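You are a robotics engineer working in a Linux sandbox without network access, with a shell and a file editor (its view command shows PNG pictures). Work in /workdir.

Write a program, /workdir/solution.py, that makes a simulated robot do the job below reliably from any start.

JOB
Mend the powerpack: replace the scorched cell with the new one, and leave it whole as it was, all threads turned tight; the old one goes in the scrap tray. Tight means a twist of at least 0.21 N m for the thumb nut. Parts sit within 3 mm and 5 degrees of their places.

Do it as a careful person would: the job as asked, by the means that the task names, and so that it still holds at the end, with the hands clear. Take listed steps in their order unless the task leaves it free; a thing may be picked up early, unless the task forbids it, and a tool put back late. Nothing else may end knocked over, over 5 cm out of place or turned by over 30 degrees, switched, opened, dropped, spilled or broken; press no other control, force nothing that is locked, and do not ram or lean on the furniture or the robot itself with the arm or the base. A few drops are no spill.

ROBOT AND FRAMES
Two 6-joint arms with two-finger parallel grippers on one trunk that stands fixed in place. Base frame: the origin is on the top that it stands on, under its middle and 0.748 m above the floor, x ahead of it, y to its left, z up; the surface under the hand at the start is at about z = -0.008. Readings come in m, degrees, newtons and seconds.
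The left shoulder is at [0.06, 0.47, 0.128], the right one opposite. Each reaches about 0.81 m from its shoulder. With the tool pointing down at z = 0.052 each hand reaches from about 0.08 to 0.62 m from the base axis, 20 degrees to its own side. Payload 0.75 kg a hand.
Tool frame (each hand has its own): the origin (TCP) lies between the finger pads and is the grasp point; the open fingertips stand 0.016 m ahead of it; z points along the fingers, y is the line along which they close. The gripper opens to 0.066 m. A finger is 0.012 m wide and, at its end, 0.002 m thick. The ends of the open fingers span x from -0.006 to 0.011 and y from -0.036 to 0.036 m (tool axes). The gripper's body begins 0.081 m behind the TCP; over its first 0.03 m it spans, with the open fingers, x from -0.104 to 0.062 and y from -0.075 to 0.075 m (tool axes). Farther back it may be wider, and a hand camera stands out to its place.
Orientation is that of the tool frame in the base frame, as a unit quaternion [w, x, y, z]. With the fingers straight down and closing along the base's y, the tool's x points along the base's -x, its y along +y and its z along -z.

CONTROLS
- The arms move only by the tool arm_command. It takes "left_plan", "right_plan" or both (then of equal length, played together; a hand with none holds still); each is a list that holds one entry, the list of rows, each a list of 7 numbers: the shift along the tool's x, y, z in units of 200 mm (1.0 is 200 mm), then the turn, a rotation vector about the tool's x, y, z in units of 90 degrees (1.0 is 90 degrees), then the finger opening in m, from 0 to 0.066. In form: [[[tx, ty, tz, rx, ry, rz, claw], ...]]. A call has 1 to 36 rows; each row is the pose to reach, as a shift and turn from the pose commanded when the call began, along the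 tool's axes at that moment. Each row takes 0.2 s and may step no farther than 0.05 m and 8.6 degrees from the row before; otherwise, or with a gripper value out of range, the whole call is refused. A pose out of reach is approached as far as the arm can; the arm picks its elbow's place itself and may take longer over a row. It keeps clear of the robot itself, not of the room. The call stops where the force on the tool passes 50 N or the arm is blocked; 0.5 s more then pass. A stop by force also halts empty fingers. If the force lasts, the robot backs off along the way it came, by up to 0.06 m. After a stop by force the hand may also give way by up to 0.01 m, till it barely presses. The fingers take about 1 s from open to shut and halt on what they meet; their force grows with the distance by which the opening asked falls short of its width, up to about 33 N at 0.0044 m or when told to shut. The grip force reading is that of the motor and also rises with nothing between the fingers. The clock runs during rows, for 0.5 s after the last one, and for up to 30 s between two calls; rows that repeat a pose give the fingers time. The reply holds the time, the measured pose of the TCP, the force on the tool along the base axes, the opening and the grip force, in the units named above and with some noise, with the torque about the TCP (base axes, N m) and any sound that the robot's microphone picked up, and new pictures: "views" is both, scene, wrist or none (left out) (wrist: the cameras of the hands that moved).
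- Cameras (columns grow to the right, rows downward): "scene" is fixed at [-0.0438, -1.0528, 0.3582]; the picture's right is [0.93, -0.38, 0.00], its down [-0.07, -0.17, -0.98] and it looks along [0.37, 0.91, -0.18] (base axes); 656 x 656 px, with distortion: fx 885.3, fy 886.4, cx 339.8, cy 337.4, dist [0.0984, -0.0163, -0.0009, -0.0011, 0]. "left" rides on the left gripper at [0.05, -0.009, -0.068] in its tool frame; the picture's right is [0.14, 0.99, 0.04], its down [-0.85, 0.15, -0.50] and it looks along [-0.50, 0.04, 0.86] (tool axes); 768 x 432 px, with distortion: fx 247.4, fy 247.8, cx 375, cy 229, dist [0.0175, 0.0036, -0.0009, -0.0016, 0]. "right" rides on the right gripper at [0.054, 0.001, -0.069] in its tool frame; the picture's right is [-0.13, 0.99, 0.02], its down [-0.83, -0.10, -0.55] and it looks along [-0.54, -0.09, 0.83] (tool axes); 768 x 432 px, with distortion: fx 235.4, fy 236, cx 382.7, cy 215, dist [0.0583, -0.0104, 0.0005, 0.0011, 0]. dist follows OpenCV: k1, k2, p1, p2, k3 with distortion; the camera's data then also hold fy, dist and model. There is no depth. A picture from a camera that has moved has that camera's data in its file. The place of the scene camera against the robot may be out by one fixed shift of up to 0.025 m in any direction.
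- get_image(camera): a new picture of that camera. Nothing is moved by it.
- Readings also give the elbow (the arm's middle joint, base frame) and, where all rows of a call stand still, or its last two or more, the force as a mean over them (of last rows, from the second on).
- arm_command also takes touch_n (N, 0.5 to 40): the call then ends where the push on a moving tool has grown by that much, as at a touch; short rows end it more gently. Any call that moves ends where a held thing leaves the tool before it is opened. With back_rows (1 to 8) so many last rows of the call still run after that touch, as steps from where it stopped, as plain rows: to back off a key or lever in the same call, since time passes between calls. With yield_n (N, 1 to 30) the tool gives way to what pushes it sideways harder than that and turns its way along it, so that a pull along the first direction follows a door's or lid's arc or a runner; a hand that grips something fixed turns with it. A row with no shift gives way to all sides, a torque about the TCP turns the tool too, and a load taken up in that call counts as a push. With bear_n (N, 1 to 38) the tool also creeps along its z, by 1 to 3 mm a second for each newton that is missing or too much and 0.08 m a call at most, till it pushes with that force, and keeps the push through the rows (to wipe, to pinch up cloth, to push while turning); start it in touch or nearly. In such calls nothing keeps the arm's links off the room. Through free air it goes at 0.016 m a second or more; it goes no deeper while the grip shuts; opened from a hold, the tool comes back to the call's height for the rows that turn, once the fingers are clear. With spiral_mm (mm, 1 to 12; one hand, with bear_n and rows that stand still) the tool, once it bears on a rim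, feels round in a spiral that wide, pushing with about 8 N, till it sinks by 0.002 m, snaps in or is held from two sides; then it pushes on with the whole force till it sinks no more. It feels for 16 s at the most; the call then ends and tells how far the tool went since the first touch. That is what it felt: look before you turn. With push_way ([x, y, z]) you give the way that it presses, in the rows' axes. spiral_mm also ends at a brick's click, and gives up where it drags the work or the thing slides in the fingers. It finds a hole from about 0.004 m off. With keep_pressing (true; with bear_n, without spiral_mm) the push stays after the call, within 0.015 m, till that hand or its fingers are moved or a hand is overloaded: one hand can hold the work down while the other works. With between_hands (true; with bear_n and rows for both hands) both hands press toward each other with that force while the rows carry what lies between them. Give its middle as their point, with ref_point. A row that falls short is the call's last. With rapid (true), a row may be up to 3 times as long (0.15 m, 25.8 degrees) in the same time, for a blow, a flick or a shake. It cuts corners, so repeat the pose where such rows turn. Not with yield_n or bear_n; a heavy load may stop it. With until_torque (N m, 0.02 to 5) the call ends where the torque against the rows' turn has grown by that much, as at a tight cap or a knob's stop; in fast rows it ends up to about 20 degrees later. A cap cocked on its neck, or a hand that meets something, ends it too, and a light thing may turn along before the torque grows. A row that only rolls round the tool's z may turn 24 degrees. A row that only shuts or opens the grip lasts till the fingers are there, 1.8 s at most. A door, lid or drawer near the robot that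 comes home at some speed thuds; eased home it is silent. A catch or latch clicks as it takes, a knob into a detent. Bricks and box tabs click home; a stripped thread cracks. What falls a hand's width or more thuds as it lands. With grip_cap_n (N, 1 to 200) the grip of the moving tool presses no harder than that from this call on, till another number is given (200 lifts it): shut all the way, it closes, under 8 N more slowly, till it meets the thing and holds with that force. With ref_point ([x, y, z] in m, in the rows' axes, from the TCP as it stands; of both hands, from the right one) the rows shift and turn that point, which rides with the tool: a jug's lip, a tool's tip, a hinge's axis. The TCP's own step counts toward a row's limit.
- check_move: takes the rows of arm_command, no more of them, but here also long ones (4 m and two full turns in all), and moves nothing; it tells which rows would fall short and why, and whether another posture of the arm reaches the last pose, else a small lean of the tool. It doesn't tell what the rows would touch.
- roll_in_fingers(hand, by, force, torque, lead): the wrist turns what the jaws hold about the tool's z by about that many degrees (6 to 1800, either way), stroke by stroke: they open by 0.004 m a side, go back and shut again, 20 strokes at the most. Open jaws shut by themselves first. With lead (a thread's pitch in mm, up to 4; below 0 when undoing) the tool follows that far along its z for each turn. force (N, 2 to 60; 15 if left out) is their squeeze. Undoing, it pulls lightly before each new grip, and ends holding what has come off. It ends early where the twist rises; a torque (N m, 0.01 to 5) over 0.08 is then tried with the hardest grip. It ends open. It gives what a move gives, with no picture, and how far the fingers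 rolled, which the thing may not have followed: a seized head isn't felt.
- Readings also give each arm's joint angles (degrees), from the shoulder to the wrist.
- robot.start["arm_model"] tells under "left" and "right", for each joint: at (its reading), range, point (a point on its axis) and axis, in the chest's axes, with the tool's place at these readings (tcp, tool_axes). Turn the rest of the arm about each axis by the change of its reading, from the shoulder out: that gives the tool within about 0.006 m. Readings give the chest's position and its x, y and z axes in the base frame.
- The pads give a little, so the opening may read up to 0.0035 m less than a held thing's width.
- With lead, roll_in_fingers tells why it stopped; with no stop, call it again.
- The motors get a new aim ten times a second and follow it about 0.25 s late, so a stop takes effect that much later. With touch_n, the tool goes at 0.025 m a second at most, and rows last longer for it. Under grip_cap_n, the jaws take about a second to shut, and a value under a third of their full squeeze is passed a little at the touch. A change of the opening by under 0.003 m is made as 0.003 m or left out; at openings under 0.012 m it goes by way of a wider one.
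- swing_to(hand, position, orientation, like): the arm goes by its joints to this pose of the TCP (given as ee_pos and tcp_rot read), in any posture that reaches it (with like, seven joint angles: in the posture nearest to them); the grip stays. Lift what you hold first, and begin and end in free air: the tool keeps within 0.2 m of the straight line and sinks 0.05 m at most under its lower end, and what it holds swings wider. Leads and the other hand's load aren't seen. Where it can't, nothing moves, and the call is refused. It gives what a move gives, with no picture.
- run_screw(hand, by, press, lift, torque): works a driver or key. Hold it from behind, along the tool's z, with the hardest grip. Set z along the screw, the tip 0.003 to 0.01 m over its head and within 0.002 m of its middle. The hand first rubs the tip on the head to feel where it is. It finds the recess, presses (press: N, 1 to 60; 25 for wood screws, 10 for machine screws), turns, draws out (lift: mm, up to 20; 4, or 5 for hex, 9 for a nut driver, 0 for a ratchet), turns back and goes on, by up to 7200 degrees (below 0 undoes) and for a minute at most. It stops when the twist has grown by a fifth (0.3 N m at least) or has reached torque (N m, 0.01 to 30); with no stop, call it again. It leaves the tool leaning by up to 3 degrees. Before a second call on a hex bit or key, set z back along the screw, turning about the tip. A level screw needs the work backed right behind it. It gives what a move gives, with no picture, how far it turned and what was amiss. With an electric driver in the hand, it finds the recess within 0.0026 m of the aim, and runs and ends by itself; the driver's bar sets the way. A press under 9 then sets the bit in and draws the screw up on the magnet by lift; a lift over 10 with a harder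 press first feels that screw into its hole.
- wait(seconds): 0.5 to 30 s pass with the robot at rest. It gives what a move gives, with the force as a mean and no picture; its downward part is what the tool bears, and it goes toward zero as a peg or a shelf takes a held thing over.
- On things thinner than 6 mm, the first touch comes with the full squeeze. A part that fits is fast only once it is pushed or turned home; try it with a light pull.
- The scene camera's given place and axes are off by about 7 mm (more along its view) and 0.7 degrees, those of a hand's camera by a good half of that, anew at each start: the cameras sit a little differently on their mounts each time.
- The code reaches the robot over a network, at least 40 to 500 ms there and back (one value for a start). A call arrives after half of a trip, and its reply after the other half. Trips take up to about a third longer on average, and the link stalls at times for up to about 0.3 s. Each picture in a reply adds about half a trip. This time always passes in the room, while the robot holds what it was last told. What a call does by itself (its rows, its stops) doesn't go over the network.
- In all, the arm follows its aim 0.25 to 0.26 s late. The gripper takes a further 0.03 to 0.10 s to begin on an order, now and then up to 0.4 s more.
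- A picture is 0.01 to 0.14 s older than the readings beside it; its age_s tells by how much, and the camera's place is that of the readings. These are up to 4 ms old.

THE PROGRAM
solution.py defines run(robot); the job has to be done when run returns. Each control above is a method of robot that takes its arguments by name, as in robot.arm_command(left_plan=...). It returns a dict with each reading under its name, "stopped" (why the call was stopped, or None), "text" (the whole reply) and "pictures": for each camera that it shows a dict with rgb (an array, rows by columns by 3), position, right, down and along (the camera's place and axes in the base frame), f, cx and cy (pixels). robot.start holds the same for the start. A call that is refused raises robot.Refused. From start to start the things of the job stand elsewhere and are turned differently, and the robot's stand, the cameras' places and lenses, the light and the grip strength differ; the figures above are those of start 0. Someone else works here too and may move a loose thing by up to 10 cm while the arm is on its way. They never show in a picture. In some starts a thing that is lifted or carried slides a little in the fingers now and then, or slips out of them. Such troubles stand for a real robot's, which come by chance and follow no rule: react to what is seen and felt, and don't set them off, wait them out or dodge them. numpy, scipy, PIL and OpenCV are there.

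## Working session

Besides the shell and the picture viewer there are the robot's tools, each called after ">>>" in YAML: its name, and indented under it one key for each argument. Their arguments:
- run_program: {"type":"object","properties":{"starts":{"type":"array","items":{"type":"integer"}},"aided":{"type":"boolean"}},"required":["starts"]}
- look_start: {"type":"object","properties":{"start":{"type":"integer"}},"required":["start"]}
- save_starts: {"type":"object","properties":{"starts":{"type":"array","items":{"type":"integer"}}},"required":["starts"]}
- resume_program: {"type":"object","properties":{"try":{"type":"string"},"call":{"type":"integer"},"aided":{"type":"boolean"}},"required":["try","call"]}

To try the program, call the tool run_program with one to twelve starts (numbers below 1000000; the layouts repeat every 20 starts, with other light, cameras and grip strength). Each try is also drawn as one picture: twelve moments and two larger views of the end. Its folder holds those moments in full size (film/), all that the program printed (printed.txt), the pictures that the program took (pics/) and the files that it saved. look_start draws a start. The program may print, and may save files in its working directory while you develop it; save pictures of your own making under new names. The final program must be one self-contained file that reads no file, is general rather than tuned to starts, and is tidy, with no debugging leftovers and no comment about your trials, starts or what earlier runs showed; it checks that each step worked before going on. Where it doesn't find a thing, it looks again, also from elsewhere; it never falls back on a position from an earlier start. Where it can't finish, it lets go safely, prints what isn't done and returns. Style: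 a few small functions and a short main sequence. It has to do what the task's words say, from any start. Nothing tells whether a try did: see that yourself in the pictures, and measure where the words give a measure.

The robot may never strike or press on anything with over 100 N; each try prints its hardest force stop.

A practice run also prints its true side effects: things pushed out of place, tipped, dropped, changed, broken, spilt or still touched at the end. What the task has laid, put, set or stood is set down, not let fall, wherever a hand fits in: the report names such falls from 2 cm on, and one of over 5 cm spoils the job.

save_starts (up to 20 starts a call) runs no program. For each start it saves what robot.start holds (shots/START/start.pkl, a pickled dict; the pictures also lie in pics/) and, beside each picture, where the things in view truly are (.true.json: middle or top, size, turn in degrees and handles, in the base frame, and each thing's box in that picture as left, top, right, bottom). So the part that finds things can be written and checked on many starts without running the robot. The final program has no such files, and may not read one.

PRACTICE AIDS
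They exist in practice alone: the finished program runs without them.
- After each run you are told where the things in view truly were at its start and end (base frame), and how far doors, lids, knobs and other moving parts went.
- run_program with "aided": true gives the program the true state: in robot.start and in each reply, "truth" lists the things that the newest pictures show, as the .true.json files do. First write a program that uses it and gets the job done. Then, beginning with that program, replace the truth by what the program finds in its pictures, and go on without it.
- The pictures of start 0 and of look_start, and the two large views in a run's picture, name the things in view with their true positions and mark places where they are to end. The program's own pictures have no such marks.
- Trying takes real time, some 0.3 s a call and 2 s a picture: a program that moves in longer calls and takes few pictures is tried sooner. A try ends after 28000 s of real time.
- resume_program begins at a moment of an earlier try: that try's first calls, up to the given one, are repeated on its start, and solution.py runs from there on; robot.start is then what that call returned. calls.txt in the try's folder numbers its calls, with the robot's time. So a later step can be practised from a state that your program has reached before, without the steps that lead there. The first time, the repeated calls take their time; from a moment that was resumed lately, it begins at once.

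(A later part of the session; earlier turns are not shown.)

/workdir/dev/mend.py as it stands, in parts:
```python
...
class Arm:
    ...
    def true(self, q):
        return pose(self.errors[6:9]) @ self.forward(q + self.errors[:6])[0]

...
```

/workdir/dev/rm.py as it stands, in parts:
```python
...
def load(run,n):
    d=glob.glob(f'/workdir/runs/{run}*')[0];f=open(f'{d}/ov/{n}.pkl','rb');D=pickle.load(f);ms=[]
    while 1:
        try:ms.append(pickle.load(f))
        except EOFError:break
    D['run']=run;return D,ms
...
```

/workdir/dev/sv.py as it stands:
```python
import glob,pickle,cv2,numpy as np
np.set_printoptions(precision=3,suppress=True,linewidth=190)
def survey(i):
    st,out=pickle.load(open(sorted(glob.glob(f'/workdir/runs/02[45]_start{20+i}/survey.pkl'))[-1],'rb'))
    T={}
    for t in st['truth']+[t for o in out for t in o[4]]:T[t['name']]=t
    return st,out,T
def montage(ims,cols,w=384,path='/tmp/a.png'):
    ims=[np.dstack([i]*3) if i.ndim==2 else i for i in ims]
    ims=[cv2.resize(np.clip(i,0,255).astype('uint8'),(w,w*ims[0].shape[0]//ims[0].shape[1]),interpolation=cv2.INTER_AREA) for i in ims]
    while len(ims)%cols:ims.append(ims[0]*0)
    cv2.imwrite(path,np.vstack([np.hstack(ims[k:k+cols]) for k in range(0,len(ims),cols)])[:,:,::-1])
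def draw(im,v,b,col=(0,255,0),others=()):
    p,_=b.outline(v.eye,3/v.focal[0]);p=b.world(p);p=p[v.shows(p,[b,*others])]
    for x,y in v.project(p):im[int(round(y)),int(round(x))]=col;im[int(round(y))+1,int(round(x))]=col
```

```bash
cd /workdir/dev; cat tracing.py; cat go.sh; cat rm.py; cat ed.py; cat build.sh lg.sh
```

```text
"""dev only: tracing wrapper round mend"""
import mend,pickle,numpy as np,cv2,os,time,functools,sys
from rec import Rec
from sv import draw
np.set_printoptions(precision=1,suppress=True,linewidth=250)
U=np.repeat([1e-3,np.pi/180],3);R=None;depth=[0]
def fmt(x):
    if isinstance(x,np.ndarray):return str(mend.twist(x)/U if x[2,2]>0 else np.r_[x[:3,3]*1e3,np.degrees(np.arctan2(-x[0,1],x[1,1]))]) if x.shape==(4,4) else str(x) if x.ndim==1 else '..'
    if isinstance(x,mend.Body):return x.kind
    if isinstance(x,mend.Arm):return x.side
    if isinstance(x,(float,np.floating)):return f'{x:.3f}'
    return str(x) if isinstance(x,(int,str,bool,np.bool_)) else ''
def log(*a):R.log(' '*depth[0],*a)
def hook(owner,name,after=None,before=True):
    f=getattr(owner,name,None)
    if f is None:return
    @functools.wraps(f)
    def g(*a,**k):
        if before:log('>',name,*map(fmt,a),f't{R.t:.0f}')
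        depth[0]+=1
        try:r=f(*a,**k)
        except mend.Trouble as e:
            if not hasattr(e,'told'):log('TROUBLE in',name,e);e.told=1
            raise
        finally:depth[0]-=1
        if after:
            s=after(r,*a,**k)
            if s:log(name,s)
        return r
    setattr(owner,name,g)
NAMES={'pack':'base','old cell':'scorch','tray':'tray','nut':'nut'}
def truth(b):
    ts=[t for t in R.truth_now if NAMES.get(b.kind,b.kind) in t['name']]
    if not ts:return ''
    t=min(ts,key=lambda t:np.linalg.norm(t['centre'][:2]-b.T[:2,3]))
    return f"err{(b.T[:3,3]-np.r_[t['centre'][:2],t['foot_top_z'][0]])*1e3} tilt{t['tilt']}"
def install(robot):
    global R
    R=Rec(robot);os.makedirs('ov',exist_ok=True);quiet=[0]
    look=mend.Arm.look
    def look2(a):
        v=look(a);v.n=R.npic;v.truth=R.truth_now
        pickle.dump(dict(table=v.table,T=v.T,q=v.q,gap=v.gap,hand=a.hand,side=a.side,truth=v.truth,pic={k:x for k,x in v.picture.items() if k!='rgb'},png=cv2.imencode('.png',v.picture['rgb'])[1]),open(f'ov/{v.n}.pkl','wb'));return v
    mend.Arm.look=look2
    match=mend.View.match
    def match2(v,b,guesses,others=(),*a,**k):
        T0=b.T;s=match(v,b,guesses,others,*a,**k)
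        if not hasattr(v,'im'):v.im=v.picture['rgb'].copy()
        if s or not quiet[0]:
            draw(v.im,v,b,(0,255,0) if s else (255,0,255),others);cv2.imwrite(f'ov/{v.n}.jpg',v.im[:,:,::-1],[1,92])
        if not quiet[0]:
            log('match',b.kind,f'{s:.2f} c{v.colour_share(b,others):.2f}','d',mend.twist(np.linalg.inv(T0)@b.T)/U,truth(b))
            with open(f'ov/{v.n}.pkl','ab') as f:pickle.dump((b,T0,guesses,others,a,k,s),f)
        return s
    mend.View.match=match2
    for n in('calibrate','discover'):
        def mk(f):
            def g(*a,**k):
                quiet[0]=1
                try:return f(*a,**k)
                finally:quiet[0]=0
            return g
        setattr(mend,n,mk(getattr(mend,n)))
    hook(mend,'adjust',lambda r,a,p,s,m:f'{a.side} {r}',False)
    hook(mend,'calibrate',lambda r,a,p,*k:f'{a.errors[:6]/U[3]} {a.errors[6:12]*1e3} {a.errors[12:]/U[3]} s{p.size:.3f} {fmt(p.T)} {truth(p)} '+str([round(t["size"][0]/.22,3) for t in R.truth_now if 'base' in t['name']]),False)
    hook(mend,'discover',lambda r,B,b,v:f'{b.kind} {fmt(b.T)}',False)
    hook(mend,'place_camera',lambda r,a,v:f'{a.mount[:3,3]*1e3} given {(np.linalg.inv(a.read_pose(R.start))@mend.camera_pose(R.start["pictures"][a.side]))[:3,3]*1e3}',False)
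    err=lambda r,a,G,p=(0,0,0),*x,**k:f'{mend.gap_between(G@mend.pose(p),a.hand@mend.pose(p))/U} lag{(a.aim-a.q)[1]/U[3]:.2f}'
    hook(mend.Arm,'dip',err,False);hook(mend.Arm,'slide',err,False)
    def st(r,a,G,p=(0,0,0),*x,**k):return str(mend.gap_between(G@mend.pose(p),a.true(a.landing(G,p))@mend.pose(p))/U)
    hook(mend.Arm,'settle',st,False)
    hook(mend.Arm,'wiggle',lambda r,a:fmt(a.hand),False)
    hook(mend.Arm,'set_claw',lambda r,a,o:not o and f'gap {a.gap}',False)
    hook(mend.Bench,'spot',lambda r,*a:fmt(r),False)
    def cl(r,a,*x):
        G=a.grip@mend.flat(z=mend.HOLDS[a.load.kind][0]*a.load.size/1e3);return f'x{G[0,3]*1e3:.1f} z{G[2,3]*1e3:.1f} pitch{G[0,2]/U[3]:.1f}'
    hook(mend,'check_load',cl,False)
    hook(mend,'find_scorched',lambda r,*a:str(r.home),False)
    hook(mend,'stroke',lambda r,a,n,t,*x,**k:f'{t/U[3]:.0f} tq {r} free {n.free/U[3]:.0f} {fmt(a.hand)} gap {a.gap} lag{(a.aim-a.q)[[1,5]]/U[3]}',False)
    hook(mend,'twist_home',lambda r,a,*x,**k:f'{r} {a.reply["left_wrist_torque"]} {fmt(a.hand)} gap {a.gap} lag{(a.aim-a.q)/U[3]}',False)
    for n in('locate','grasp','lay','enter','lift','set_down'):hook(mend,n)
    return R
def run(robot,resume=None,stop=99,skip=()):
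    R=install(robot);att=mend.attempt;k=[-1];first=0
    if resume:
        first=resume[1];R.n,R.npic,bench=pickle.load(open(f'/workdir/runs/{resume[0]}/state{first}.pkl','rb'))
        for a in bench.arms:a.robot=R
        for b in bench.things+bench.pack.parts:b.stack(b.parts) if b.kind=='pack' else b.shape(mend.SHAPES[b.kind])
        B=mend.Bench;init=B.__init__;B.__init__=lambda s,r:s.__dict__.update(bench.__dict__)
    def attempt(bench,step,*a):
        k[0]+=1
        if k[0]<first or k[0] in skip:return True
        for x in bench.arms:x.robot=None
        if bench.clutter is not None:bench.clutter=bench.clutter.astype('float32')
        pickle.dump((R.n,R.npic,bench),open(f'state{k[0]}.pkl','wb'))
        for x in bench.arms:x.robot=R
        if k[0]>=stop:return True
        log('=== STEP',k[0],step.__name__,*map(fmt,a),f't{R.t:.0f} cpu{time.process_time():.0f}');return att(bench,step,*a)
    mend.attempt=attempt
    mend.run(R);log('END',f't{R.t:.0f} cpu{time.process_time():.0f}')
# go.sh [RUN STEP] [stop] : write the dev solution; env SKIP=list of steps to skip
sh /workdir/dev/build.sh; cd /workdir; S=/workdir/snap/$(date +%d%H%M%S); mkdir -p $S; cp dev/mend.py dev/tracing.py $S
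A=""; if [ -n "$2" ]; then D=$(basename $(ls -d runs/$1* | head -1)); A=",resume=('$D',$2)"; [ -n "$3" ] && A="$A,stop=$3"; grep "STEP $2 " runs/$D/log.txt; fi
printf "import sys; sys.path[:0]=['$S','/workdir/dev']\nimport tracing\ndef run(robot): tracing.run(robot$A,skip=[$SKIP])\n" > solution.py
"""offline re-match harness"""
import sys,os
from sv import *
import mend
from mend import *
np.set_printoptions(precision=1)
NAMES={'pack':'base','old cell':'scorch'}
def load(run,n):
    d=glob.glob(f'/workdir/runs/{run}*')[0];f=open(f'{d}/ov/{n}.pkl','rb');D=pickle.load(f);ms=[]
    while 1:
        try:ms.append(pickle.load(f))
        except EOFError:break
    D['run']=run;return D,ms
def mkview(D,tab=1):
    v=View(dict(D['pic'],rgb=cv2.imdecode(D['png'],1)),D['T']);v.q,v.gap,v.truth,v.hand=D['q'],D['gap'],D['truth'],D['hand']
    v.blinds=[Body('fingers',D['hand'],pieces=fingers(D['gap'])[0])]
    if tab:
        key=D['run'],D['side']
        if D.get('table') is None and key not in TAB:
            r={'030':'028','033':'032'}.get(D['run'],D['run']);TAB[key]=table_colour([mkview(d,0) for d,_ in[load(r,n) for n in range(1,19)] if d['side']==D['side']])
        v.table=TAB[key] if D.get('table') is None else D['table']
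    return v
TAB={}
def fresh(b):
    if b.kind=='pack':b.stack(b.parts)
    else:b.shape(SHAPES[b.kind])
def matches(run,kinds):
    d=glob.glob(f'/workdir/runs/{run}*')[0]
    for n in sorted(int(os.path.basename(p)[:-4]) for p in glob.glob(d+'/ov/*.pkl')):
        D,ms=load(run,n)
        for m in ms:
            if m[0].kind in kinds:yield n,mkview(D),m
def tru(v,b):
    ts=[t for t in v.truth if NAMES.get(b.kind,b.kind) in t['name']]
    return min(ts,key=lambda t:norm(t['centre'][:2]-b.T[:2,3])) if ts else None
def err(v,b):
    t=tru(v,b)
    return np.full(3,np.nan) if t is None else (carry(b.T,(0,0,HEIGHT[b.kind]*b.size/2e3))-t['centre'])*1e3
HEIGHT={'pack':129.5,'cell':65,'old cell':65,'nut':16.5,'bar':8,'pad':10,'board':13,'hood':99,'handle':34,'tray':29}
def state(run,k):
    S=pickle.load(open(glob.glob(f'/workdir/runs/{run}*')[0]+f'/state{k}.pkl','rb'));B=S[2]
    for b in B.things+B.pack.parts:fresh(b)
    for a in B.arms:a.limits[4,0]=8*DEG
    B.fixtures=[Body("mast",pose(B.right.errors[6:9]/2))]+[Body("arm's foot",flat(*(arm.shoulder+arm.errors[6:9])[:2])) for arm in B.arms]
    return S
def recarve(run):
    n,p,B=state(run,1);B.carve([mkview(load(run,k)[0]) for k in range(1,p+1)]);return B.clutter.astype('float32')
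def cmap(B,extra=()):
    H=(B.clutter<0).sum(2)
    im=cv2.applyColorMap(np.clip(H*16,0,255).astype('uint8'),cv2.COLORMAP_JET)[:,:,::-1]
    im=cv2.resize(im,None,fx=6,fy=6,interpolation=cv2.INTER_NEAREST).copy()
    def px(p):return int((p[1]-AXES[1][0])/VOXEL*6+3),int((p[0]-AXES[0][0])/VOXEL*6+3)
    for t in B.things+list(extra):
        c=t.world(t.filling((2,2,1),0))[[0,1,3,2]];cv2.polylines(im,[np.array([px(x) for x in c])],True,(255,255,255) if t in B.things else (255,0,255),1)
    return im[::-1,::-1]
import glob
def sub(a,b):
    fs=[f for f in glob.glob('/workdir/src/*.py') if a in open(f).read()]
    assert len(fs)==1,(fs,a)
    s=open(fs[0]).read();assert s.count(a)==1,(fs,a,s.count(a));open(fs[0],'w').write(s.replace(a,b))
def cut(a,z,b):
    """replace from a up to (not including) z"""
    fs=[f for f in glob.glob('/workdir/src/*.py') if a in open(f).read()]
    assert len(fs)==1,(fs,a)
    s=open(fs[0]).read();assert s.count(a)==1,a;i=s.index(a);j=s.index(z,i+1) if z else len(s);open(fs[0],'w').write(s[:i]+b+s[j:])
cd /workdir && cat src/*.py > dev/mend.py
# lg.sh RUN [from step] [to step]
sh /workdir/dev/log.sh $1 ${4:-140} | awk -v a=${2:-1} -v b=${3:-99} '/=== STEP/{s=$5} s>=a&&s<=b' | grep -v "> l[oia]\|> set_down\|> grasp\|> enter"
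```

```bash
cd /workdir/dev; cat ov.py big.py c.py; ls /workdir/runs | tail -20; ls /workdir/runs/043_start49 | head -50; du -sh /workdir/runs; df -h /workdir | tail -1
```

```text
import sys,glob,pickle,os
from sv import *
d=glob.glob(f'/workdir/runs/{sys.argv[1]}*')[0];ims=[];A=sys.argv[2:];crop='c' in A;raw='r' in A
for n in [a for a in A if a.isdigit()]:
    im=cv2.imread(f'{d}/ov/{n}.jpg') if os.path.exists(f'{d}/ov/{n}.jpg') and not raw else cv2.imdecode(pickle.load(open(f'{d}/ov/{n}.pkl','rb'))['png'],1)[:,:,::-1]
    im=im[:,:,::-1].copy()
    if crop:im=cv2.resize(im[110:326,231:519],(576,432),interpolation=cv2.INTER_CUBIC)
    cv2.putText(im,n,(5,25),0,.8,(255,255,0),2);ims.append(im)
montage(ims,min(len(ims),3 if len(ims)!=4 else 2),(576 if len(ims)<5 else 480) if crop else 768 if len(ims)<3 else 600)
# big.py RUN:n[:half] ... : enlarged crops round the last matched body with its outline
from rm import *
def big(v,b,half=60,k=5,others=(),extra=()):
    c=v.project(b.world(b.filling().mean(0))).round().astype(int);x0,y0=c-half
    im=cv2.warpAffine(v.picture['rgb'],np.array([[k,0,-k*x0],[0,k,-k*y0]],float),(2*half*k,2*half*k),flags=cv2.INTER_CUBIC)
    im=(255*(im/255.)**.7).astype('uint8')
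    for b,col in zip([b,*extra],[(0,255,0),(255,0,255),(255,255,0)]):
        p,_=b.outline(v.eye,3/v.focal[0]);p=b.world(p);p=p[v.shows(p,[b,*others])]
        for x,y in v.project(p):cv2.circle(im,(int((x-x0)*k),int((y-y0)*k)),1,col,-1)
    return im
if __name__=='__main__':
    ims=[]
    for a in sys.argv[1:]:
        r,n,h=(a.split(':')+['55'])[:3];D,ms=load(r,n);ims.append(big(mkview(D),ms[0][0],int(h),max(1,round(260/int(h))),extra=[m[0] for m in ms[1:]]))
    montage(ims,min(3,len(ims)),480)
import sys,pickle,glob,numpy as np
np.set_printoptions(precision=3,suppress=True,linewidth=200)
f=open(glob.glob(f'/workdir/runs/{sys.argv[1]}*/calls.pkl')[0],'rb');a,b=map(int,sys.argv[2:4]);s=(sys.argv+['left'])[4]
while 1:
    try:n,p,name,k,r=pickle.load(f)
    except EOFError:break
    if a<=n<=b and name!='get_image':
        pl=k.get(s+'_plan',[[[]]])[0]
        print(n,name[:3],len(pl),np.array(pl[-1]),r['time_s'],r[s+'_ee_pos'],r[s+'_joint angles'],'F',r[s+'_wrist_force'],r[s+'_wrist_torque'],r[s+'_finger_gap'])
031_start0
031_start11
031_start17
031_start22
031_start25
031_start3
031_start34
031_start38
032_start3
033_start3
034_start3
035_start3
036_start41
037_start41
038_start41
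039_start41
040_start41
041_start41
042_start49
043_start49
calls.pkl
calls.txt
film
film.png
log.txt
ov
pics
printed.txt
solution.py
state10.pkl
state9.pkl
2.1G	/workdir/runs
/dev/vda        252G  3.8G   78G   5% /
```

```bash
cd /workdir/dev; cat sv.py | head -30; cat rec.py; python - <<'E'
import cv2,json,glob,numpy as np
from sv import montage
ims=[]
for s in (0,3,11,17):
    fs=glob.glob(f'/workdir/shots/{s}/pics/*scene.png')
    if not fs: continue
    t=json.load(open(fs[0][:-4]+'.true.json'));im=cv2.imread(fs[0])[:,:,::-1]
    t=t if isinstance(t,list) else t.get('things',t)
    for o in t:
        if 'nut' in o['name']:
            b=[v for k,v in o.items() if 'box' in k][0]
            if isinstance(b,dict):b=list(b.values())[0]
            x,y=int((b[0]+b[2])/2),int((b[1]+b[3])/2);print(o)
            ims.append(cv2.resize(im[y-20:y+20,x-20:x+20],(320,320),interpolation=cv2.INTER_CUBIC))
montage(ims,4,320)
E
```

```text
import glob,pickle,cv2,numpy as np
np.set_printoptions(precision=3,suppress=True,linewidth=190)
def survey(i):
    st,out=pickle.load(open(sorted(glob.glob(f'/workdir/runs/02[45]_start{20+i}/survey.pkl'))[-1],'rb'))
    T={}
    for t in st['truth']+[t for o in out for t in o[4]]:T[t['name']]=t
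    return st,out,T
def montage(ims,cols,w=384,path='/tmp/a.png'):
    ims=[np.dstack([i]*3) if i.ndim==2 else i for i in ims]
    ims=[cv2.resize(np.clip(i,0,255).astype('uint8'),(w,w*ims[0].shape[0]//ims[0].shape[1]),interpolation=cv2.INTER_AREA) for i in ims]
    while len(ims)%cols:ims.append(ims[0]*0)
    cv2.imwrite(path,np.vstack([np.hstack(ims[k:k+cols]) for k in range(0,len(ims),cols)])[:,:,::-1])
def draw(im,v,b,col=(0,255,0),others=()):
    p,_=b.outline(v.eye,3/v.focal[0]);p=b.world(p);p=p[v.shows(p,[b,*others])]
    for x,y in v.project(p):im[int(round(y)),int(round(x))]=col;im[int(round(y))+1,int(round(x))]=col
"""dev only: records calls and replies"""
import pickle, numpy as np, time
np.set_printoptions(precision=2,suppress=True,linewidth=200)
class Rec:
    def __init__(s,robot):
        s.r=robot;s.start=robot.start;s.Refused=robot.Refused;s.n=0;s.npic=0;s.f=open('calls.pkl','wb');s.truth={};s.logf=open('log.txt','w');s.last=robot.start;s.t=0;s.truth_now=[]
    def log(s,*a):
        print(f'[{s.n} p{s.npic}]',*a,file=s.logf,flush=True)
    def __getattr__(s,name):
        def call(**k):
            s.n+=1
            try: r=getattr(s.r,name)(**k)
            except s.Refused as e:
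                s.log('REFUSED',name,e);raise
            if r.get('pictures'):s.npic+=1;s.truth_now=r.get('truth') or []
            s.last=r;s.t=r.get('time_s',s.t)
            pickle.dump((s.n,s.npic,name,k,{a:b for a,b in r.items() if a!='pictures'}),s.f);s.f.flush()
            extra=[l for l in r['text'].split('\n') if not l.startswith(('left_','right_','chest','time_s','left joints','right joints','taken','head'))]
            extra=[l for l in extra if not l.startswith("stops so far")]
            if r.get("stopped") or (extra and name!='check_move'):s.log(name,'STOP' if r.get('stopped') else '',' | '.join(extra) or r.get('stopped'))
            return r
        return call
{'name': 'thumb nut', 'centre': [0.341, 0.207, 0.117], 'size': [0.029, 0.029, 0.017], 'yaw': -78.0, 'tilt': 0, 'foot_top_z': [0.109, 0.126], 'box': [259, 324, 274, 337]}
{'name': 'thumb nut', 'centre': [0.379, 0.035, 0.117], 'size': [0.029, 0.029, 0.017], 'yaw': -78.0, 'tilt': 0, 'foot_top_z': [0.109, 0.126], 'box': [323, 344, 345, 360]}
{'name': 'thumb nut', 'centre': [0.314, 0.227, 0.121], 'size': [0.03, 0.03, 0.018], 'yaw': -103.0, 'tilt': 0, 'foot_top_z': [0.112, 0.129], 'box': [95, 513, 130, 550]}
{'name': 'thumb nut', 'centre': [0.273, 0.048, 0.121], 'size': [0.03, 0.03, 0.018], 'yaw': -126.0, 'tilt': 0, 'foot_top_z': [0.113, 0.13], 'box': [274, 432, 305, 464]}
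{'name': 'thumb nut', 'centre': [0.223, 0.195, 0.113], 'size': [0.028, 0.028, 0.016], 'yaw': 4.0, 'tilt': 0, 'foot_top_z': [0.104, 0.121], 'box': [269, 484, 295, 513]}
{'name': 'thumb nut', 'centre': [0.124, 0.061, 0.111], 'size': [0.028, 0.028, 0.016], 'yaw': -126.0, 'tilt': 0, 'foot_top_z': [0.103, 0.119], 'box': [422, 451, 447, 478]}
{'name': 'thumb nut', 'centre': [0.328, 0.083, 0.127], 'size': [0.031, 0.031, 0.018], 'yaw': 132.0, 'tilt': 0, 'foot_top_z': [0.118, 0.136], 'box': [323, 244, 343, 261]}
{'name': 'thumb nut', 'centre': [0.303, -0.104, 0.125], 'size': [0.031, 0.031, 0.018], 'yaw': -98.0, 'tilt': 0, 'foot_top_z': [0.116, 0.134], 'box': [407, 292, 431, 312]}
```

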